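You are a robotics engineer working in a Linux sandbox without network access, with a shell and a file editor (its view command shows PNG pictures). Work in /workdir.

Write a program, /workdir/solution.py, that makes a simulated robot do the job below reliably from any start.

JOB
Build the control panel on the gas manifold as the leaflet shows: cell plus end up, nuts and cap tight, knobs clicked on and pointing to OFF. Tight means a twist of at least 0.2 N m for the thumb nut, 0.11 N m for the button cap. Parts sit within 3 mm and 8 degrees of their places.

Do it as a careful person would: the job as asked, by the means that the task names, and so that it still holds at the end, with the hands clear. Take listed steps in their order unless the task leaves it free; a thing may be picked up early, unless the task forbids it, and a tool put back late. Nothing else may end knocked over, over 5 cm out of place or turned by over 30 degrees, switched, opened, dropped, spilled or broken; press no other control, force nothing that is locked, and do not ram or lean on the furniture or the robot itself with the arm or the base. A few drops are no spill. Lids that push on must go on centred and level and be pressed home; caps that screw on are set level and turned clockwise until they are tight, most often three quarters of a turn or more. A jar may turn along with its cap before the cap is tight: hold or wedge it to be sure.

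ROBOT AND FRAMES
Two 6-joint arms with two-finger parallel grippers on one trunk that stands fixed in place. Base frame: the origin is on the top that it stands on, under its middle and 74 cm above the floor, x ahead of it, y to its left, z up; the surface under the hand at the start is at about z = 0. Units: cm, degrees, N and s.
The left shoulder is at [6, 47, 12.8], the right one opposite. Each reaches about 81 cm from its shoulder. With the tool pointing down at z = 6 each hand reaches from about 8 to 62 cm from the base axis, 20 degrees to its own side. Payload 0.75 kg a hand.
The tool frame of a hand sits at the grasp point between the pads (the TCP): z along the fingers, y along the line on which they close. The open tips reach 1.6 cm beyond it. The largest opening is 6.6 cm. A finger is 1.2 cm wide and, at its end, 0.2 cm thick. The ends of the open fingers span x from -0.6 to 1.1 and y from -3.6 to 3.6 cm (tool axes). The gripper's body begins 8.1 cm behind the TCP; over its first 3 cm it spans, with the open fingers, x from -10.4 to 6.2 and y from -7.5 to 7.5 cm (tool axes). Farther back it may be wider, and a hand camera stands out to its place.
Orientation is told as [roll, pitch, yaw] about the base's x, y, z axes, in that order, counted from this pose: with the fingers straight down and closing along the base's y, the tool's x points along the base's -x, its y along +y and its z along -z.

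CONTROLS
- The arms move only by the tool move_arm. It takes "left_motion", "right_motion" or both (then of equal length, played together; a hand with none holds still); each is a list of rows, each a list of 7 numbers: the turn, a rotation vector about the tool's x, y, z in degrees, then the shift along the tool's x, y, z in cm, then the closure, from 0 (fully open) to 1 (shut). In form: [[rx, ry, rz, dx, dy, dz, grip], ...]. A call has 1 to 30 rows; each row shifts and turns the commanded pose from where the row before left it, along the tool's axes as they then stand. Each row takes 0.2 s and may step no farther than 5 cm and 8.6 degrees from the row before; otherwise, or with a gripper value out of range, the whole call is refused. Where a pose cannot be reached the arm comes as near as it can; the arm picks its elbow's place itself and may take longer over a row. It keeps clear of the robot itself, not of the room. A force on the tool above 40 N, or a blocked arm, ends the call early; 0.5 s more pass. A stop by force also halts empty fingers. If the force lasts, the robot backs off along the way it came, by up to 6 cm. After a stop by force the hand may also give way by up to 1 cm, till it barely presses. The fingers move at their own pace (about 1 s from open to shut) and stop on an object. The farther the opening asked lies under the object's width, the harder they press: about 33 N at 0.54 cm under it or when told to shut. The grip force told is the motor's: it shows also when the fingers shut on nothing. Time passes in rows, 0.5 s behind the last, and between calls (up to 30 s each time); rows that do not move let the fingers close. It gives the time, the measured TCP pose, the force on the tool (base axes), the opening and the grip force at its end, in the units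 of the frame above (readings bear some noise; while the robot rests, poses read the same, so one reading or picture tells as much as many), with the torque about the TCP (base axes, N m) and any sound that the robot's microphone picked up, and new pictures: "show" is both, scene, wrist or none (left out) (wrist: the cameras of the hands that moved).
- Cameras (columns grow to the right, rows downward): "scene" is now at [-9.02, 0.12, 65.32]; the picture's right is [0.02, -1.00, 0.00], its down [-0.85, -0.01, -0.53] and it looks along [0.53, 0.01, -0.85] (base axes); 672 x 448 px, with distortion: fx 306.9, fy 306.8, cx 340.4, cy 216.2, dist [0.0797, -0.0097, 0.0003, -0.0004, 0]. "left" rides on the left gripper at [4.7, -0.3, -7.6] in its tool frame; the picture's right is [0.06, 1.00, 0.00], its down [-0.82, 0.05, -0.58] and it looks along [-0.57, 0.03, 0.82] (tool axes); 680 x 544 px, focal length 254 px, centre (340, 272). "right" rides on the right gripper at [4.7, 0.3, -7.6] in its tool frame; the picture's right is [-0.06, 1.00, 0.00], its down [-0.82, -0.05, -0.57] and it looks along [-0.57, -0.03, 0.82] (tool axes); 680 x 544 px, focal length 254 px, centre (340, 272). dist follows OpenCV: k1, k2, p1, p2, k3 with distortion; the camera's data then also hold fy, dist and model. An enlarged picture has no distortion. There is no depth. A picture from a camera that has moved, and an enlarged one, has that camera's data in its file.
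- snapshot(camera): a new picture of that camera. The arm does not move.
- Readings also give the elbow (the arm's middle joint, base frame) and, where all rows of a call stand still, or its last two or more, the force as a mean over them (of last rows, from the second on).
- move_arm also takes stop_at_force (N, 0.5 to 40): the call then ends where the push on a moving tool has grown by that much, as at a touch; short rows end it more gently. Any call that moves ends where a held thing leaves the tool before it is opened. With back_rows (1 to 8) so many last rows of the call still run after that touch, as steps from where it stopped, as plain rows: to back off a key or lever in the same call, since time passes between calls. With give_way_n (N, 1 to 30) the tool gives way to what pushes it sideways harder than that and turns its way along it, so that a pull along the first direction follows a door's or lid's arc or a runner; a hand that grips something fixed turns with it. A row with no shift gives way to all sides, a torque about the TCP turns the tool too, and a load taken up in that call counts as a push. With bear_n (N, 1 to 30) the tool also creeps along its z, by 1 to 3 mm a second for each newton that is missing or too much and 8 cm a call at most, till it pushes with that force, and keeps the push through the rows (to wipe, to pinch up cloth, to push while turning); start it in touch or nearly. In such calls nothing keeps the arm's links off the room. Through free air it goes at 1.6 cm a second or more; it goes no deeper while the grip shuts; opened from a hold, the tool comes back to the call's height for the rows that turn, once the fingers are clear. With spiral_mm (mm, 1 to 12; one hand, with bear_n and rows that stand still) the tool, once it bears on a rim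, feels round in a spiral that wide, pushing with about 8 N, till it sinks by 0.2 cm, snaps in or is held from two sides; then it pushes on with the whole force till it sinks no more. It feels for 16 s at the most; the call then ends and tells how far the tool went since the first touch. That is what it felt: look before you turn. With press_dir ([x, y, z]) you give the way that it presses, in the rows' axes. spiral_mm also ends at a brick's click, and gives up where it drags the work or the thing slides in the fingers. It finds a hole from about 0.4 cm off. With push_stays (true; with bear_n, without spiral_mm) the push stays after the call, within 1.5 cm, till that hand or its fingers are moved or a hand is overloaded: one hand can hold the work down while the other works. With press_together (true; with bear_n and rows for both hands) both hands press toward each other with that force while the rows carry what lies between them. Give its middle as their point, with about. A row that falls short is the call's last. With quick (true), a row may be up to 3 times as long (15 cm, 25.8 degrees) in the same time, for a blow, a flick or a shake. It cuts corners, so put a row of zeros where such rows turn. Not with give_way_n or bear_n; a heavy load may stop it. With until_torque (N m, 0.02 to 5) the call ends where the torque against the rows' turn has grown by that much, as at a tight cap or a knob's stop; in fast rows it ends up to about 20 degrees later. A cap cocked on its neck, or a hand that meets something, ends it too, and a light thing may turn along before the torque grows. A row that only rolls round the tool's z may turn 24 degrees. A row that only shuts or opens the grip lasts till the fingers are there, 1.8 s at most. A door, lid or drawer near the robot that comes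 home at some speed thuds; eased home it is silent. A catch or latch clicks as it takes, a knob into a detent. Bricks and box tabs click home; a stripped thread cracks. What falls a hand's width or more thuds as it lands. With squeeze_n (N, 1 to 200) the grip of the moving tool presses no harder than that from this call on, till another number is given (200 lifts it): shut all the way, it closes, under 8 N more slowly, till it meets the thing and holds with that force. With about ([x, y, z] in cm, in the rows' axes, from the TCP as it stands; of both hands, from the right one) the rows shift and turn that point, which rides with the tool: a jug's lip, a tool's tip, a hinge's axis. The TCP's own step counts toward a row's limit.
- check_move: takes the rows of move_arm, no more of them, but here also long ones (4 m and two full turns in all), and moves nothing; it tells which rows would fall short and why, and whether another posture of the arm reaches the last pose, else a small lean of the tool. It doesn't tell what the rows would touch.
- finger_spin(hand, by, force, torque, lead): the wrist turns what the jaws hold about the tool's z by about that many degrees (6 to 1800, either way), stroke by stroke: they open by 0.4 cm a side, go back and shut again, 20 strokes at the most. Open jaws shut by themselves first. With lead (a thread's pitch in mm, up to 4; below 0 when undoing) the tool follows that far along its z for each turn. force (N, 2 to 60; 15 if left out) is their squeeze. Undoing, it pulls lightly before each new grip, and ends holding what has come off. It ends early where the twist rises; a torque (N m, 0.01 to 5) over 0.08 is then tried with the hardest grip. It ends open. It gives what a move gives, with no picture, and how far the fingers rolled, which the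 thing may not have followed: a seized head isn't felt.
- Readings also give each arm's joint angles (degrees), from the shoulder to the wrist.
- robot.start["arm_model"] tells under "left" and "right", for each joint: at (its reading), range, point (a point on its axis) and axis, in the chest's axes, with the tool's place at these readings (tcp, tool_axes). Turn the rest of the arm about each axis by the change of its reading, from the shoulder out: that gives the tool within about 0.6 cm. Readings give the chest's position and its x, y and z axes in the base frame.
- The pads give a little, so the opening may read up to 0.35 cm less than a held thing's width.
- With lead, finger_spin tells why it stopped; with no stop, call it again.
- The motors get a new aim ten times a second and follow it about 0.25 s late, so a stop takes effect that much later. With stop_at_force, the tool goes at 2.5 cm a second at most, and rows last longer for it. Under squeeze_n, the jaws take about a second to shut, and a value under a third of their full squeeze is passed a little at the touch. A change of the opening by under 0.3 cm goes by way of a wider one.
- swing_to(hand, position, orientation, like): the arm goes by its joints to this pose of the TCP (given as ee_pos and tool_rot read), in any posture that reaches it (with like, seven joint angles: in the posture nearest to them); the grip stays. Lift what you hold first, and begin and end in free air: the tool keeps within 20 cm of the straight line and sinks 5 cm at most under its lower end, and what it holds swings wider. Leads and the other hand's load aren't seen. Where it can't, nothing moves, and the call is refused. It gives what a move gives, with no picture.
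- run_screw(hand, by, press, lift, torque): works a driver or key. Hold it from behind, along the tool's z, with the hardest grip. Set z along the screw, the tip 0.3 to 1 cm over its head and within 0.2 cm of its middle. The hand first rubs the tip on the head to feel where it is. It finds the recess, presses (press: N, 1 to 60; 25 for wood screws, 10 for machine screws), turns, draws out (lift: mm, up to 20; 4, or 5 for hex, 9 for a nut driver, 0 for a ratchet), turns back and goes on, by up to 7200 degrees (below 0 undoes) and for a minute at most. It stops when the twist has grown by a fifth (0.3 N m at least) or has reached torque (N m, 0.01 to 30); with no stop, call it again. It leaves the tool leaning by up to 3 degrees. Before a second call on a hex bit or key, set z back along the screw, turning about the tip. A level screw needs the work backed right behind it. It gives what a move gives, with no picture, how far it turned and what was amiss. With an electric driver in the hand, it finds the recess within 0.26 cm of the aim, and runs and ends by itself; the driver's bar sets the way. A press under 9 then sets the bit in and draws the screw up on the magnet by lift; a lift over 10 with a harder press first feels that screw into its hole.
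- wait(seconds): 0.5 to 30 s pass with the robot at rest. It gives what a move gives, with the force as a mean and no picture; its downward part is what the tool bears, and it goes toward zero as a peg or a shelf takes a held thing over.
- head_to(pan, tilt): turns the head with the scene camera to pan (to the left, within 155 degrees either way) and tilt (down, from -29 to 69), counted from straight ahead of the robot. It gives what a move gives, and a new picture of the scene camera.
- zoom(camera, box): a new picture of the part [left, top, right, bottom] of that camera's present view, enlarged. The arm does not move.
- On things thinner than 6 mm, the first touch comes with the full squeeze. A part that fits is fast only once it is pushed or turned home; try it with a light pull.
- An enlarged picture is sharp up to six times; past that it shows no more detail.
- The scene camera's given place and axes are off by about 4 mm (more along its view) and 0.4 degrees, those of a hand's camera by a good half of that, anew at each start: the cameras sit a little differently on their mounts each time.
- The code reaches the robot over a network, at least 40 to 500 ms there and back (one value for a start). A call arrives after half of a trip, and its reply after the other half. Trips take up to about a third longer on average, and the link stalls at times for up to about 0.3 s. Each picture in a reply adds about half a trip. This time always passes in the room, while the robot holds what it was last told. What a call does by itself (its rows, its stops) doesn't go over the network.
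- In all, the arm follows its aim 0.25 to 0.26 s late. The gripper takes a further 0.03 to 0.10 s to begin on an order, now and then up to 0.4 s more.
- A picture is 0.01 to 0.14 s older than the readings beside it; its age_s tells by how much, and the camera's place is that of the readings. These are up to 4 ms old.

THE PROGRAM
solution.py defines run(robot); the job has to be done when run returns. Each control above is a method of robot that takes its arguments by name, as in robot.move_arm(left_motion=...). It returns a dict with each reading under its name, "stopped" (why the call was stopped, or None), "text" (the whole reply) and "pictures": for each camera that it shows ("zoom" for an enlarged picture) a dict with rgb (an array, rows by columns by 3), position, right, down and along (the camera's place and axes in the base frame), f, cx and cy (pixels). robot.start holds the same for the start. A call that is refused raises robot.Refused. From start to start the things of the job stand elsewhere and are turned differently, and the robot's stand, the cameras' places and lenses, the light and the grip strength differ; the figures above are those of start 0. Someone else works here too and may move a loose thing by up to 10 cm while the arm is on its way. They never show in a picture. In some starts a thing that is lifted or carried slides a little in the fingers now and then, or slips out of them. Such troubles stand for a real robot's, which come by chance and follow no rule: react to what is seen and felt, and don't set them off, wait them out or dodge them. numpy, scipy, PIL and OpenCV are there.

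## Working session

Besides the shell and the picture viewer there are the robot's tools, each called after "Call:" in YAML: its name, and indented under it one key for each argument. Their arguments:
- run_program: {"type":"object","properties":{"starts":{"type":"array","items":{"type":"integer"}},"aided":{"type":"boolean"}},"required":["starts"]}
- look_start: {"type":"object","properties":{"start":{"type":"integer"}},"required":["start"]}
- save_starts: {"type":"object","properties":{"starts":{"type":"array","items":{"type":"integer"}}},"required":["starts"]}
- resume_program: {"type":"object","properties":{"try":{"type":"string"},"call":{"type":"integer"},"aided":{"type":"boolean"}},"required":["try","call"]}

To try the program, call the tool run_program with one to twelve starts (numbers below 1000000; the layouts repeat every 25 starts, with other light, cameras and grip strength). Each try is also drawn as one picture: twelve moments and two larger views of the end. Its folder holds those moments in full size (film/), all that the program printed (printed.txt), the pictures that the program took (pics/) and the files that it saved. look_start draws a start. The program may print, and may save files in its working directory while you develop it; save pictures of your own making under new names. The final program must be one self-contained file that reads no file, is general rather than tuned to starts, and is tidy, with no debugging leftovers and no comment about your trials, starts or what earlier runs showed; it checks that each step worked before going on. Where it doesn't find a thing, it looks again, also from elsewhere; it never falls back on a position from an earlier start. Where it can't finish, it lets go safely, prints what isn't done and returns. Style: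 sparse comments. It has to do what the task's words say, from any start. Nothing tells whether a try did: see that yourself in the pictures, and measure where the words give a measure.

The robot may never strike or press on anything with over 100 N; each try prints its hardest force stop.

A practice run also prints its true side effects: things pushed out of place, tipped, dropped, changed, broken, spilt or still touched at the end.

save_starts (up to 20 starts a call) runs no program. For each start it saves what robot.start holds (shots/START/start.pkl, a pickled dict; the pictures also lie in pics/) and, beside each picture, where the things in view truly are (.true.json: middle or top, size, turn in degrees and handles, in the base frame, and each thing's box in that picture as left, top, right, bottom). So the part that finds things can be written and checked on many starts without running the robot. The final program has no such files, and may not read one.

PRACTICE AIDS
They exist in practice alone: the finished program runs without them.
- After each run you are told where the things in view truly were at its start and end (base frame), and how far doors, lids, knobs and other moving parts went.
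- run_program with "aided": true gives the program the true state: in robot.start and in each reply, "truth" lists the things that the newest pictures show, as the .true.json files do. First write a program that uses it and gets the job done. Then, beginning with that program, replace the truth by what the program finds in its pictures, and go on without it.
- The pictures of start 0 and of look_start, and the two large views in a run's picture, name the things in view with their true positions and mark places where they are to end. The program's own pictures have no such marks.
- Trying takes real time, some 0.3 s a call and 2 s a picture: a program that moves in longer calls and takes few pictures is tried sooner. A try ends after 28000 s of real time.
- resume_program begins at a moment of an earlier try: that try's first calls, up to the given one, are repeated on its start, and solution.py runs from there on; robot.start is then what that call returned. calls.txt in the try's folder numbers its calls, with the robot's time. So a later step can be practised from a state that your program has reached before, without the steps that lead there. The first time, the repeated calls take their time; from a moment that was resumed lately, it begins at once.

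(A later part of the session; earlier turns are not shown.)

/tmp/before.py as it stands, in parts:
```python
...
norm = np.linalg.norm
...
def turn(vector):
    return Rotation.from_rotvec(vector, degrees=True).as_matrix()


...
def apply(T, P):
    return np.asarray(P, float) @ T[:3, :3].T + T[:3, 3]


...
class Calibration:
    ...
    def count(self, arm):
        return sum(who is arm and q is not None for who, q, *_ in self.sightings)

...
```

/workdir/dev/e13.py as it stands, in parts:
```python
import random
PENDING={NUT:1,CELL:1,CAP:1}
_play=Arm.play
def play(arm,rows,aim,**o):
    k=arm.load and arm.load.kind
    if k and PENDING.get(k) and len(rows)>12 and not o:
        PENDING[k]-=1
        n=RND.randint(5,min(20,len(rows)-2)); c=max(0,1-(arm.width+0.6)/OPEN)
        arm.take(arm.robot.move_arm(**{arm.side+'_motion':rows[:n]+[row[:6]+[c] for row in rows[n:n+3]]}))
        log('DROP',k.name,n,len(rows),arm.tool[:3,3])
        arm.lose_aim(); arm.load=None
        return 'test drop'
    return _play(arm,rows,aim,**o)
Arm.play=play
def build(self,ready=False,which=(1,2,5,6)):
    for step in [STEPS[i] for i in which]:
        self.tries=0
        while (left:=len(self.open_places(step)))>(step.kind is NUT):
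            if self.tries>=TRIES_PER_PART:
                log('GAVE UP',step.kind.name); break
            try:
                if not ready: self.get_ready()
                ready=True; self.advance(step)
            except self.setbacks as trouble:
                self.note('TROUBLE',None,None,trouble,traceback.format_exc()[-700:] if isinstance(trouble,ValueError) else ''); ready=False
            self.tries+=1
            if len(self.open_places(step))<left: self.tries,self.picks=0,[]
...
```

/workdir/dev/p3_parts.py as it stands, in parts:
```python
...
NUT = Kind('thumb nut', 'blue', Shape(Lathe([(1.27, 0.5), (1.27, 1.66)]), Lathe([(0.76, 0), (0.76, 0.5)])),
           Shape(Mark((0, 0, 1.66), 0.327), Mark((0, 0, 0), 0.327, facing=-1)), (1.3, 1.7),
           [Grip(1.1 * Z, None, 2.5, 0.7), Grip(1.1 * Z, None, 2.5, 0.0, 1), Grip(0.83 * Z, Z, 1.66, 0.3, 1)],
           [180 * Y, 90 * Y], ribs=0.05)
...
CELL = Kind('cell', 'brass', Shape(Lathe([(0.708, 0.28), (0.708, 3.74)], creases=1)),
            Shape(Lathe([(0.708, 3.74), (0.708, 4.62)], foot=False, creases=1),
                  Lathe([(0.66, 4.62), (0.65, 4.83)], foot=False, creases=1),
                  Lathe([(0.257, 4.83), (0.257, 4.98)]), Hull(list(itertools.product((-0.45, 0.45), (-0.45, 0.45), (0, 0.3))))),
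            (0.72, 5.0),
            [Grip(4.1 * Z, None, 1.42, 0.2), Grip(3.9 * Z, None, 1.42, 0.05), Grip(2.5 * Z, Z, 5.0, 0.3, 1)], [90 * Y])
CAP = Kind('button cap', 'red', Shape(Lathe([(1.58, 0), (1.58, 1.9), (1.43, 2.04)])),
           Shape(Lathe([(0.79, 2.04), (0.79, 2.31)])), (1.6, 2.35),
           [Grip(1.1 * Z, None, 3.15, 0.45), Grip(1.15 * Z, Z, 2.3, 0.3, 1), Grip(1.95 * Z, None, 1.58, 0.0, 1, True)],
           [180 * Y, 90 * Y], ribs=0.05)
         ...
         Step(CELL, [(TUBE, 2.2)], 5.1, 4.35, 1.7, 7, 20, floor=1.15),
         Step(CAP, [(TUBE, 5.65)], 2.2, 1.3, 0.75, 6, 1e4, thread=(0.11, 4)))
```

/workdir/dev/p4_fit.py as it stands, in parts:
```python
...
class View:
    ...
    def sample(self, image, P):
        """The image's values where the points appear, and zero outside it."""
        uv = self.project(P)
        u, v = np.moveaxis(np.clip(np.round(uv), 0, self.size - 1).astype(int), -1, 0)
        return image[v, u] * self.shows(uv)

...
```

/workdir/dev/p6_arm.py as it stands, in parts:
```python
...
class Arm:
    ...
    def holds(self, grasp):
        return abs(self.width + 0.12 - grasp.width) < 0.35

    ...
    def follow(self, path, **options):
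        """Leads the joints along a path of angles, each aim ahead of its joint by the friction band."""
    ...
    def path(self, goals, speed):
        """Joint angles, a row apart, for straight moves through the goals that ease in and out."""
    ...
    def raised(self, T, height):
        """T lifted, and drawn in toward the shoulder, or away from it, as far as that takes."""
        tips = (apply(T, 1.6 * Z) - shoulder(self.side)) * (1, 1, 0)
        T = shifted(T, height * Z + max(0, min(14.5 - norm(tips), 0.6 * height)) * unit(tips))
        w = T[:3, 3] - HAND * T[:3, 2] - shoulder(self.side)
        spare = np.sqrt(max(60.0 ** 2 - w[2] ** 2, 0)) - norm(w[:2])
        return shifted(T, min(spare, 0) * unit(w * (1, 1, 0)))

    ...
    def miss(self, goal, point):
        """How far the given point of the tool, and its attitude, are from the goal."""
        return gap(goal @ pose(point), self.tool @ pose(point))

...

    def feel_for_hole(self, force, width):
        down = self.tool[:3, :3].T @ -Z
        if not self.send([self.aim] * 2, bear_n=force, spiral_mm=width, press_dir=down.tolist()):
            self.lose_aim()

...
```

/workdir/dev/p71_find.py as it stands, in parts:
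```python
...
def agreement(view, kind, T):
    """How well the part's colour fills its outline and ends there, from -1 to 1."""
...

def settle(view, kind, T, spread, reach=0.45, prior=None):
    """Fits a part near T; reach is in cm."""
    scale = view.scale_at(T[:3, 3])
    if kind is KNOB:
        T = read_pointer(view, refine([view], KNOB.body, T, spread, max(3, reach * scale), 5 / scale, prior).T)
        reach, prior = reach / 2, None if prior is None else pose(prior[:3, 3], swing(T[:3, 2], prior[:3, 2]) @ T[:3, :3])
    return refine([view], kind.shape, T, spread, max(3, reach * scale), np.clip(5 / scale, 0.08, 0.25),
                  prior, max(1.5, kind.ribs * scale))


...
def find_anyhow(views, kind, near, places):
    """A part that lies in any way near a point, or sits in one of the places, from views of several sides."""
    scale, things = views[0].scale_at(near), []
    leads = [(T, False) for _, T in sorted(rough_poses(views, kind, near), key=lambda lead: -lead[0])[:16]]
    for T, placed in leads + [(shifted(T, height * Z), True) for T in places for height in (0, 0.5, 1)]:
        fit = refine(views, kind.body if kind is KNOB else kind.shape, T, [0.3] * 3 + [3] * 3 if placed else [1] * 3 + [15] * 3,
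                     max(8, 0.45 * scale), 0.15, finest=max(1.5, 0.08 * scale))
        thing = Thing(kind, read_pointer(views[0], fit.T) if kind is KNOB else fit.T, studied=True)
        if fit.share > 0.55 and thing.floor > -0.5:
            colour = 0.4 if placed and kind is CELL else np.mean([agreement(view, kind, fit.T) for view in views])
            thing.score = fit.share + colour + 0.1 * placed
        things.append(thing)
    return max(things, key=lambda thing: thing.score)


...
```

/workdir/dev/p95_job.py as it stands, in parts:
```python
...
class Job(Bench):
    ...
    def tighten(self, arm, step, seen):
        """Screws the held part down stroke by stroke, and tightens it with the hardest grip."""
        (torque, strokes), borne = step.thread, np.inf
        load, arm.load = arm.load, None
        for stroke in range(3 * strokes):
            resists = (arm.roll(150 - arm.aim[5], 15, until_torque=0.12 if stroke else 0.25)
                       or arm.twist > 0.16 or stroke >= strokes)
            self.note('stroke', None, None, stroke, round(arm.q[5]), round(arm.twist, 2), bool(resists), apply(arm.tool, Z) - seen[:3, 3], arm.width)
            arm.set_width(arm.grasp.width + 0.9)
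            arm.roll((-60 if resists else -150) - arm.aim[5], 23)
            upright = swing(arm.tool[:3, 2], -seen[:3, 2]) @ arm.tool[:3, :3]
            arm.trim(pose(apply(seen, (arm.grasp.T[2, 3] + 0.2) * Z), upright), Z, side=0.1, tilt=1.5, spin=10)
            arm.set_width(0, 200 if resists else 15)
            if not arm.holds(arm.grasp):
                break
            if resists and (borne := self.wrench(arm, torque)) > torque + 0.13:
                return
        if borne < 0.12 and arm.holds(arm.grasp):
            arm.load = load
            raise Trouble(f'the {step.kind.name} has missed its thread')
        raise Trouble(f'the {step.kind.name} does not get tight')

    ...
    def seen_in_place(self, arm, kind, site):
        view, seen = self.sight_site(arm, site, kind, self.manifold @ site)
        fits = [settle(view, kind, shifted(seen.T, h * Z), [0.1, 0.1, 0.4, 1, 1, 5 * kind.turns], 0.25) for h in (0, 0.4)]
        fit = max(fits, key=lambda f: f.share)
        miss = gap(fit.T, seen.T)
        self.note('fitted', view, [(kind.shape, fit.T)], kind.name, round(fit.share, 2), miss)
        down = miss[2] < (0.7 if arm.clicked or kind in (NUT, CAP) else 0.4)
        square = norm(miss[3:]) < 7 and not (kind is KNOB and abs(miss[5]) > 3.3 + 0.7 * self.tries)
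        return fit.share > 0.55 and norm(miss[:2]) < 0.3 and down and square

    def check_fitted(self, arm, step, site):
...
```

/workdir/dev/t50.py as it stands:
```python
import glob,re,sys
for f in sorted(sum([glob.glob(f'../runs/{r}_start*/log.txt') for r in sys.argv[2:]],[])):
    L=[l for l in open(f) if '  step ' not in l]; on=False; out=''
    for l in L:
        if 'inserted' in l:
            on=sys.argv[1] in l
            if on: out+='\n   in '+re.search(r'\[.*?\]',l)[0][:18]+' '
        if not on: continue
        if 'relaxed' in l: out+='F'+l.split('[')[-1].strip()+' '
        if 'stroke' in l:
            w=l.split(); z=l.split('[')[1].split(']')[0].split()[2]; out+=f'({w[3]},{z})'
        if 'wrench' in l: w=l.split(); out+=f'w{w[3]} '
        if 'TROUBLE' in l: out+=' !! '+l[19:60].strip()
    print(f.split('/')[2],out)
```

```bash
cd /workdir/dev && python3 t50.py nut 039 040 | cut -c1-250; grep -h "call.*spiral" ../runs/03[79]_start*/log.txt ../runs/040_start*/log.txt | cut -c1-260 | head -30
```

```text
039_start400 
   in [-0.03 -0.05  0.48 F-0.9  0.   1.9] (149,1.59)(149,1.16)(149,1.26)(149,1.27)(150,1.18)(150,1.06)(149,0.94)(-26,1.35)w0.42 
   in [-0.1   0.13  0.69 F-0.2  0.4  0.6] (149,1.82)(150,1.13)(150,1.02)(150,0.96)(150,1.04)(150,0.95)(149,1.2)(-60,1.12)w0.43 
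039_start401 
   in [ 0.03 -0.15  0.71 F-1.2 -2.2  1.4] (150,1.67)(150,1.07)(149,1.21)(149,1.21)(149,1.04)(149,1.)(149,1.22)(-9,1.34)w0.47 
   in [-0.15 -0.02  0.69 F-1.   0.9  2.2] (149,1.87)(150,1.19)(150,1.24)(150,1.33)(150,1.08)(150,0.98)(150,0.92)(-4,1.25)w0.42 
039_start404 
   in [ 0.07 -0.05  0.51 F1.8 2.  3.1] (149,1.36)(149,1.18)(149,1.31)(149,1.01)(150,1.19)(150,1.3)(149,1.08)(-16,1.15)w0.43 
   in [-0.19  0.05  0.73 F-0.9  0.1  0.9] (149,1.66)(149,0.91)(150,1.21)(150,1.07)(149,0.99)(149,1.18)(150,1.04)(-21,1.09)w0.42 
039_start406 
   in [ 0.05 -0.09  0.62 F-1.2 -1.9  2.7] (149,1.42)(149,1.3)(149,1.25)(149,1.08)(149,0.99)(150,1.16)(149,1.23)(-20,1.15)w0.44 
   in [-0.01 -0.14  0.72 F-0.9  0.3  1.8] (149,1.87)(149,1.14)(149,1.2)(150,1.29)(150,1.36)(150,1.11)(150,1.01)(-18,1.19)w0.42  !! the dial ring is not where it was
039_start410 
   in [ 0.02 -0.07  0.59 F-0.5 -1.4  1.3] (149,1.56)(149,1.19)(149,1.21)(149,1.13)(149,1.09)(149,1.38)(149,1.1)(-27,0.97)w0.45 
   in [-0.04 -0.06  0.73 F-2.   1.3  0.9] (149,1.86)(149,1.2)(149,1.01)(149,1.4)(149,1.15)(149,1.03)(149,1.04)(32,1.15)w0.42 
039_start414 
   in [ 0.05 -0.05  0.47 F0.6 0.8 2.1] (149,1.55)(149,1.33)(150,1.16)(150,1.04)(149,1.16)(149,0.99)(149,1.13)(-23,1.24)w0.44 
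   in [ 0.04  0.1   0.76 F-1.9  1.1  2.9] (149,1.64)(149,1.2)(150,1.27)(149,1.33)(150,1.09)(150,0.99)(149,1.07)(-35,1.18)w0.42 
039_start416 
   in [ 0.01 -0.13  0.63 F-0.1 -1.6  2.2] (149,1.65)(150,1.23)(150,1.07)(149,1.23)(149,1.37)(149,1.01)(149,1.17)(-32,1.3)w0.48 
   in [-0.09 -0.21  0.72 F-1.5  1.6  3.3] (150,1.81)(149,0.96)(150,1.5)(149,1.16)(149,1.48)(149,1.23)(149,1.15)(-25,1.13)w0.48 
039_start420 
   in [-0.1   0.    0.55 F1.2 0.2 3.2] (149,1.64)(150,1.16)(150,1.23)(150,1.37)(150,1.17)(150,1.04)(150,0.98)(-39,1.26)w0.43 
   in [-0.11  0.08  0.71 F-0.9  0.9  3.1] (149,1.73)(149,1.22)(149,1.34)(149,1.29)(149,1.02)(149,0.93)(149,1.13)(-7,1.37)w0.51 
039_start421 
   in [-0.02 -0.08  0.64 F-0.1 -1.   2.3] (149,1.62)(149,1.25)(150,1.39)(149,1.)(150,1.2)(149,0.99)(149,1.29)(-33,1.09)w0.44 
   in [-0.14  0.04  0.7  F-0.6  1.5  1.7] (149,1.82)(149,1.04)(149,1.32)(149,1.41)(149,1.15)(150,1.18)(150,1.06)(-39,1.01)w0.45 
039_start422 
   in [ 0.09 -0.07  0.56 F0.3 0.9 3.3] (149,1.6)(149,1.31)(149,1.37)(149,0.99)(149,1.34)(149,1.02)(149,1.36)(-27,1.17)w0.47 
   in [-0.02  0.    0.7  F-1.8  1.2  1.2] (149,1.71)(149,1.11)(149,1.24)(149,1.33)(149,1.13)(149,1.)(149,1.36)(-5,1.19)w0.42 
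039_start423 
   in [ 0.12 -0.08  0.59 F1.2 -0.8  2.1] (149,1.72)(149,1.06)(149,0.93)(149,1.08)(149,1.27)(149,1.17)(149,1.03)(-33,1.)w0.44  !! the thumb nut is not where it was
   in [ 0.08 -0.04  0.69 F2.2 -1.4  0.7] (149,1.81)(149,1.08)(149,1.19)(149,1.36)(149,1.25)(149,1.11)(149,1.02)(-19,1.14)w0.42 
039_start424 
   in [ 0.12 -0.01  0.51 F-0.3  3.6  3.2] (149,1.6)(150,1.03)(149,1.17)(149,1.34)(149,1.02)(149,1.18)(149,1.23)(150,1.33)(-125,1.02)w0.43 
   in [ 0.03  0.12  0.76 F-0.5  0.9  2.4] (149,1.71)(150,0.86)(150,1.29)(149,1.18)(149,1.03)(150,1.07)(150,0.87)(11,1.18)w0.48 
040_start500 
   in [ 0.11 -0.03  0.56 F-1.3 -0.5 -0.1] (149,1.55)(149,1.22)(149,1.33)(150,0.93)(149,1.26)(150,1.4)(150,0.96)(28,1.35)w0.45  !! test drop !! test drop
040_start501 
   in [ 0.13 -0.01  0.46 F-0.3  0.   2.7] (149,1.52)(149,1.09)(149,1.38)(149,0.97)(149,1.39)(149,1.28)(149,1.2)(-6,1.14)w0.46  !! test drop
040_start502 
   in [ 0.08 -0.03  0.53 F0.3 -1.4  2.2] (149,1.53)(149,1.09)(149,0.98)(150,1.15)(149,1.29)(150,1.39)(150,1.12)(-38,1.1)w0.44  !! test drop !! the button cap is not where it was !! test drop
040_start505 
   in [ 0.13 -0.08  0.71 F-0.1 -2.4  3. ] (150,1.91)(149,1.1)(150,1.17)(150,1.27)(150,1.35)(150,1.2)(150,1.08)(-47,1.)w0.5  !! test drop
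040_start508 
   in [ 0.06 -0.11  0.74 F-1.4  1.9  2.3] (150,1.65)(149,1.2)(149,1.)(149,1.41)(149,1.22)(149,1.06)(149,1.28)(15,1.26)w0.54  !! test drop !! test drop
040_start509 
   in [ 0.   -0.21  0.73 F-4.1  3.8  0.4] (149,1.57)(149,1.32)(149,1.22)(149,1.05)(149,0.99)(149,1.42)(149,1.29)(10,1.24)w0.48 
040_start511 
   in [ 0.11 -0.03  0.51 F0.6 0.2 1.6] (149,1.52)(149,1.16)(149,1.26)(149,1.35)(150,1.26)(149,1.13)(149,1.08)(-12,1.05)w0.45  !! test drop !! test drop
040_start513 
   in [ 0.06 -0.11  0.48 F1.5  0.7 -0.3] (149,1.64)(149,1.19)(149,1.24)(149,1.34)(149,0.91)(150,1.11)(149,1.21)(-21,1.34)w0.45 
040_start517 
   in [ 0.1  -0.09  0.57 F-0.6 -1.2  3.4] (149,1.59)(149,1.12)(149,0.98)(149,1.45)(149,1.27)(149,1.16)(149,1.07)(-10,1.03)w0.38  !! test drop !! test drop
040_start520 
   in [ 0.07  0.01  0.64 F0.1 0.1 3.1] (150,1.59)(149,1.2)(149,1.25)(149,1.4)(149,1.13)(149,0.97)(149,1.34)(-48,1.26)w0.45  !! test drop
040_start522 
   in [-0.07  0.02 -0.59 F-1.1 -1.8  2.4] (149,0.48)(150,1.4)(149,1.22)(150,1.07)(149,0.98)(150,1.48)(149,1.17)(150,1.24)(150,1.43)w0.02 (150,1.22)w0.04 (150,1.06)w0.03 (150,1.36)w0.01 (150,1.39)w0.03 (150,1.19)w0.03 (150,1.09)w0.05 (150,1.04)w0.05 (
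   in [ 0.06 -0.07  0.43 F-1.1 -1.2  1.9] (150,1.52)(150,1.29)(150,1.25)(149,1.11)(149,0.94)(150,1.51)(149,1.27)(-42,1.12)w0.53  !! test drop
040_start524 
   in [ 0.02 -0.12  0.47 F-1.2 -1.5  2. ] (150,1.63)(150,1.)(149,1.42)(150,1.21)(150,1.09)(150,1.24) !! the thumb nut does not get tight
   in [-0.02  0.02  0.1  F-1.3 -1.5  3.2] (150,1.19)(124,1.07)w0.44  !! test drop
       call 168 move_arm {'bear_n': 10, 'spiral_mm': 3} {'stopped': 'stopped in row 2 (left hand): it sank and bears again, or is held from two sides; the commanded pose is now the measured one', 'the left tool went since the first touch': [-0.02, 0.04, -0.82]
       call 208 move_arm {'bear_n': 10, 'spiral_mm': 3} {'stopped': 'stopped in row 2 (left hand): it sank and bears again, or is held from two sides; the commanded pose is now the measured one', 'the left tool went since the first touch': [-0.16, 0.32, -0.87]
       call 412 move_arm {'bear_n': 6, 'spiral_mm': 3} {'stopped': 'stopped in row 2 (left hand): it sank and bears again, or is held from two sides; the commanded pose is now the measured one', 'the left tool went since the first touch': [0.02, -0.16, -0.79]}
       call 675 move_arm {'bear_n': 12, 'spiral_mm': 3} {'stopped': 'stopped in row 2 (left hand): it sank and bears again, or is held from two sides; the commanded pose is now the measured one', 'the left tool went since the first touch': [0.01, 0.05, -0.06],
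       call 709 move_arm {'bear_n': 12, 'spiral_mm': 3} {'stopped': 'stopped in row 2 (left hand): it sank and bears again, or is held from two sides; the commanded pose is now the measured one', 'the left tool went since the first touch': [-0.03, 0.21, -1.32]
       call 74 move_arm {'bear_n': 10, 'spiral_mm': 3} {'stopped': 'stopped in row 2 (right hand): it sank and bears again, or is held from two sides; the commanded pose is now the measured one', 'the right tool went since the first touch': [0.01, -0.05, -0.8]
       call 129 move_arm {'bear_n': 10, 'spiral_mm': 3} {'stopped': 'stopped in row 2 (right hand): it sank and bears again, or is held from two sides; the commanded pose is now the measured one', 'the right tool went since the first touch': [0.0, -0.01, -0.76
       call 248 move_arm {'bear_n': 10, 'spiral_mm': 3} {'stopped': 'stopped in row 2 (left hand): it sank and bears again, or is held from two sides; the commanded pose is now the measured one', 'the left tool went since the first touch': [-0.17, -0.08, -0.9]
       call 292 move_arm {'bear_n': 7, 'spiral_mm': 3} {'stopped': 'stopped in row 2 (right hand): it sank and bears again, or is held from two sides; the commanded pose is now the measured one', 'the right tool went since the first touch': [0.02, -0.01, -0.66
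       call 334 move_arm {'bear_n': 6, 'spiral_mm': 3} {'the right tool went since the first touch': [-0.06, -0.1, -0.02]}
       call 460 move_arm {'bear_n': 6, 'spiral_mm': 3} {'stopped': 'stopped in row 2 (left hand): it sank and bears again, or is held from two sides; the commanded pose is now the measured one', 'the left tool went since the first touch': [-0.09, 0.08, -0.72]}
       call 730 move_arm {'bear_n': 6, 'spiral_mm': 3} {'stopped': 'stopped in row 2 (left hand): it sank and bears again, or is held from two sides; the commanded pose is now the measured one', 'the left tool went since the first touch': [-0.29, 0.14, -0.53]}
       call 867 move_arm {'bear_n': 12, 'spiral_mm': 3} {'stopped': 'stopped in row 2 (left hand): it sank and bears again, or is held from two sides; the commanded pose is now the measured one', 'the left tool went since the first touch': [-0.23, 0.19, -1.31]
       call 75 move_arm {'bear_n': 10, 'spiral_mm': 3} {'stopped': 'stopped in row 2 (right hand): it sank and bears again, or is held from two sides; the commanded pose is now the measured one', 'the right tool went since the first touch': [-0.14, -0.4, -0.86
       call 573 move_arm {'bear_n': 6, 'spiral_mm': 3} {'stopped': 'stopped in row 2 (left hand): it sank and bears again, or is held from two sides; the commanded pose is now the measured one', 'the left tool went since the first touch': [0.04, -0.25, -0.56]}
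       call 615 move_arm {'bear_n': 6, 'spiral_mm': 3} {'stopped': 'stopped in row 2 (left hand): it sank and bears again, or is held from two sides; the commanded pose is now the measured one', 'the left tool went since the first touch': [0.05, -0.13, -0.56]}
       call 219 move_arm {'bear_n': 10, 'spiral_mm': 3} {'stopped': 'stopped in row 2 (left hand): it sank and bears again, or is held from two sides; the commanded pose is now the measured one', 'the left tool went since the first touch': [-0.03, 0.16, -0.9]}
       call 413 move_arm {'bear_n': 6, 'spiral_mm': 3} {'the right tool went since the first touch': [-0.03, -0.01, -0.07]}
       call 112 move_arm {'bear_n': 10, 'spiral_mm': 3} {'stopped': 'stopped in row 2 (right hand): it sank and bears again, or is held from two sides; the commanded pose is now the measured one', 'the right tool went since the first touch': [-0.17, -0.27, -0.
       call 160 move_arm {'bear_n': 10, 'spiral_mm': 3} {'stopped': 'stopped in row 2 (left hand): it sank and bears again, or is held from two sides; the commanded pose is now the measured one', 'the left tool went since the first touch': [0.01, 0.02, -0.77]}
       call 264 move_arm {'bear_n': 10, 'spiral_mm': 3} {'stopped': 'stopped in row 2 (left hand): it sank and bears again, or is held from two sides; the commanded pose is now the measured one', 'the left tool went since the first touch': [-0.05, 0.11, -0.82]
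       call 308 move_arm {'bear_n': 7, 'spiral_mm': 3} {'stopped': 'stopped in row 2 (right hand): it sank and bears again, or is held from two sides; the commanded pose is now the measured one', 'the right tool went since the first touch': [-0.01, 0.01, -0.81
       call 629 move_arm {'bear_n': 6, 'spiral_mm': 3} {'stopped': 'stopped in row 2 (left hand): it sank and bears again, or is held from two sides; the commanded pose is now the measured one', 'the left tool went since the first touch': [0.01, 0.04, -0.4]}
       call 764 move_arm {'bear_n': 6, 'spiral_mm': 3} {'stopped': 'stopped in row 2 (left hand): it sank and bears again, or is held from two sides; the commanded pose is now the measured one', 'the left tool went since the first touch': [-0.27, 0.41, -0.47]}
       call 839 move_arm {'bear_n': 12, 'spiral_mm': 3} {'stopped': 'stopped in row 2 (left hand): it sank and bears again, or is held from two sides; the commanded pose is now the measured one', 'the left tool went since the first touch': [0.09, 0.19, -1.2]}
       call 121 move_arm {'bear_n': 10, 'spiral_mm': 3} {'stopped': 'stopped in row 2 (right hand): it sank and bears again, or is held from two sides; the commanded pose is now the measured one', 'the right tool went since the first touch': [-0.21, -0.23, -0.
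       call 330 move_arm {'bear_n': 6, 'spiral_mm': 3} {'the right tool went since the first touch': [-0.06, -0.04, -0.01]}
       call 430 move_arm {'bear_n': 6, 'spiral_mm': 3} {'stopped': 'stopped in row 2 (left hand): it sank and bears again, or is held from two sides; the commanded pose is now the measured one', 'the left tool went since the first touch': [-0.1, -0.08, -0.79]}
       call 710 move_arm {'bear_n': 12, 'spiral_mm': 3} {'stopped': 'stopped in row 2 (left hand): it sank and bears again, or is held from two sides; the commanded pose is now the measured one', 'the left tool went since the first touch': [0.04, 0.12, -1.27],
       call 823 move_arm {'bear_n': 12, 'spiral_mm': 3} {'stopped': 'stopped in row 2 (right hand): it sank and bears again, or is held from two sides; the commanded pose is now the measured one', 'the right tool went since the first touch': [-0.25, -0.41, -1.
```

```bash
cd /workdir/dev && rm -rf ../bak8 && mkdir ../bak8 && cp p*.py ../bak8/ && python3 - <<'EOF'
def sub(f,a,b):
    s=open(f).read(); assert s.count(a)==1,(f,a,s.count(a)); open(f,'w').write(s.replace(a,b))
sub('p71_find.py','''def settle(view''','''def fills_tube(view, T):
    """Whether a cell at T shows its bright top in the tube's mouth; an empty mouth is darker than its rim."""
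    circle = turn(np.outer(np.arange(0, 360, 10), Z)) @ X
    top, rim = (np.median(view.sample(view.tones[..., 0], apply(T, P))) for P in (0.42 * circle + 4.83 * Z, 0.92 * circle + 4.2 * Z))
    return top > 1.4 * rim


def settle(view'''.replace('''    top, rim = (np.median(view.sample(view.tones[..., 0], apply(T, P))) for P in (0.42 * circle + 4.83 * Z, 0.92 * circle + 4.2 * Z))''','''    top, rim = (np.median(view.sample(view.tones[..., 0], apply(T, radius * circle + height * Z)))
                for radius, height in ((0.42, 4.83), (0.92, 4.2)))'''))
sub('p71_find.py','''            colour = 0.4 if placed and kind is CELL else np.mean([agreement(view, kind, fit.T) for view in views])
            thing.score = fit.share + colour + 0.1 * placed
''','''            colour = [fills_tube(view, fit.T) - 0.5 if placed and kind is CELL else agreement(view, kind, fit.T) for view in views]
            thing.score = fit.share + np.mean(colour) + 0.1 * placed
'''.replace('''colour = [fills_tube(view, fit.T) - 0.5 if placed and kind is CELL else agreement(view, kind, fit.T) for view in views]''','''colour = [fills_tube(view, fit.T) - 0.5 if placed and kind is CELL else agreement(view, kind, fit.T)
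                      for view in views]'''))
sub('p95_job.py','''kind in (NUT, CAP) else 0.4)
''','''kind in (NUT, CELL, CAP) else 0.4)
''')
sub('p95_job.py','''        return fit.share > 0.55 and norm(miss[:2]) < 0.3 and down and square
''','''        shows = fit.share > 0.55 and (kind is not CELL or fills_tube(view, fit.T))
        return shows and norm(miss[:2]) < 0.3 and down and square
''')
sub('p95_job.py','''        if borne < 0.12 and arm.holds(arm.grasp):
            arm.load = load
''','''        if borne < 0.12 and arm.holds(arm.grasp) and arm.comes_off():
            arm.load = load
''')
sub('p6_arm.py','''    def feel_for_hole(''','''    def comes_off(self):
        """Pulls lightly on what the hand grips, and tells whether it came along."""
        return not self.follow(self.path([self.raised(self.tool, 1.5)], 2), stop_at_force=14)

    def feel_for_hole(''')
sub('p3_parts.py','2.2, 1.3, 0.75, 6, 1e4','2.2, 1.3, 0.45, 6, 1e4')
EOF
sed -e 's/PENDING={NUT:1,CELL:1,CAP:1}/PENDING={CELL:1}/' -e 's/which=(1,2,5,6)/which=(1,5,6)/' -e 's/n=RND.randint(5,min(20,len(rows)-2))/n=RND.randint(min(len(rows)*2\/\/5,24),min(26,len(rows)-2))/' e13.py > e14.py; grep -n "n=RND" e14.py; grep -h DROP.cell ../runs/040*/log.txt; ./mk.sh dbg.py e14.py
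```

```text
8:        n=RND.randint(min(len(rows)*2//5,24),min(26,len(rows)-2)); c=max(0,1-(arm.width+0.6)/OPEN)
DROP cell 13 19 [ 41.31 -11.89  14.7 ]
DROP cell 9 21 [26.69  1.89 13.47]
DROP cell 11 16 [30.99 -7.23 14.84]
DROP cell 10 19 [23.04  0.26 13.29]
DROP cell 17 25 [ 37.41 -14.35  14.42]
DROP cell 14 22 [33.27 -9.21 14.59]
DROP cell 7 13 [ 41.85 -12.31  14.93]
DROP cell 6 19 [ 24.85 -15.84  14.69]
DROP cell 14 20 [21.67 -0.53 10.07]
DROP cell 13 24 [ 31.95 -18.2   14.44]
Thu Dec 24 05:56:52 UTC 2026
```

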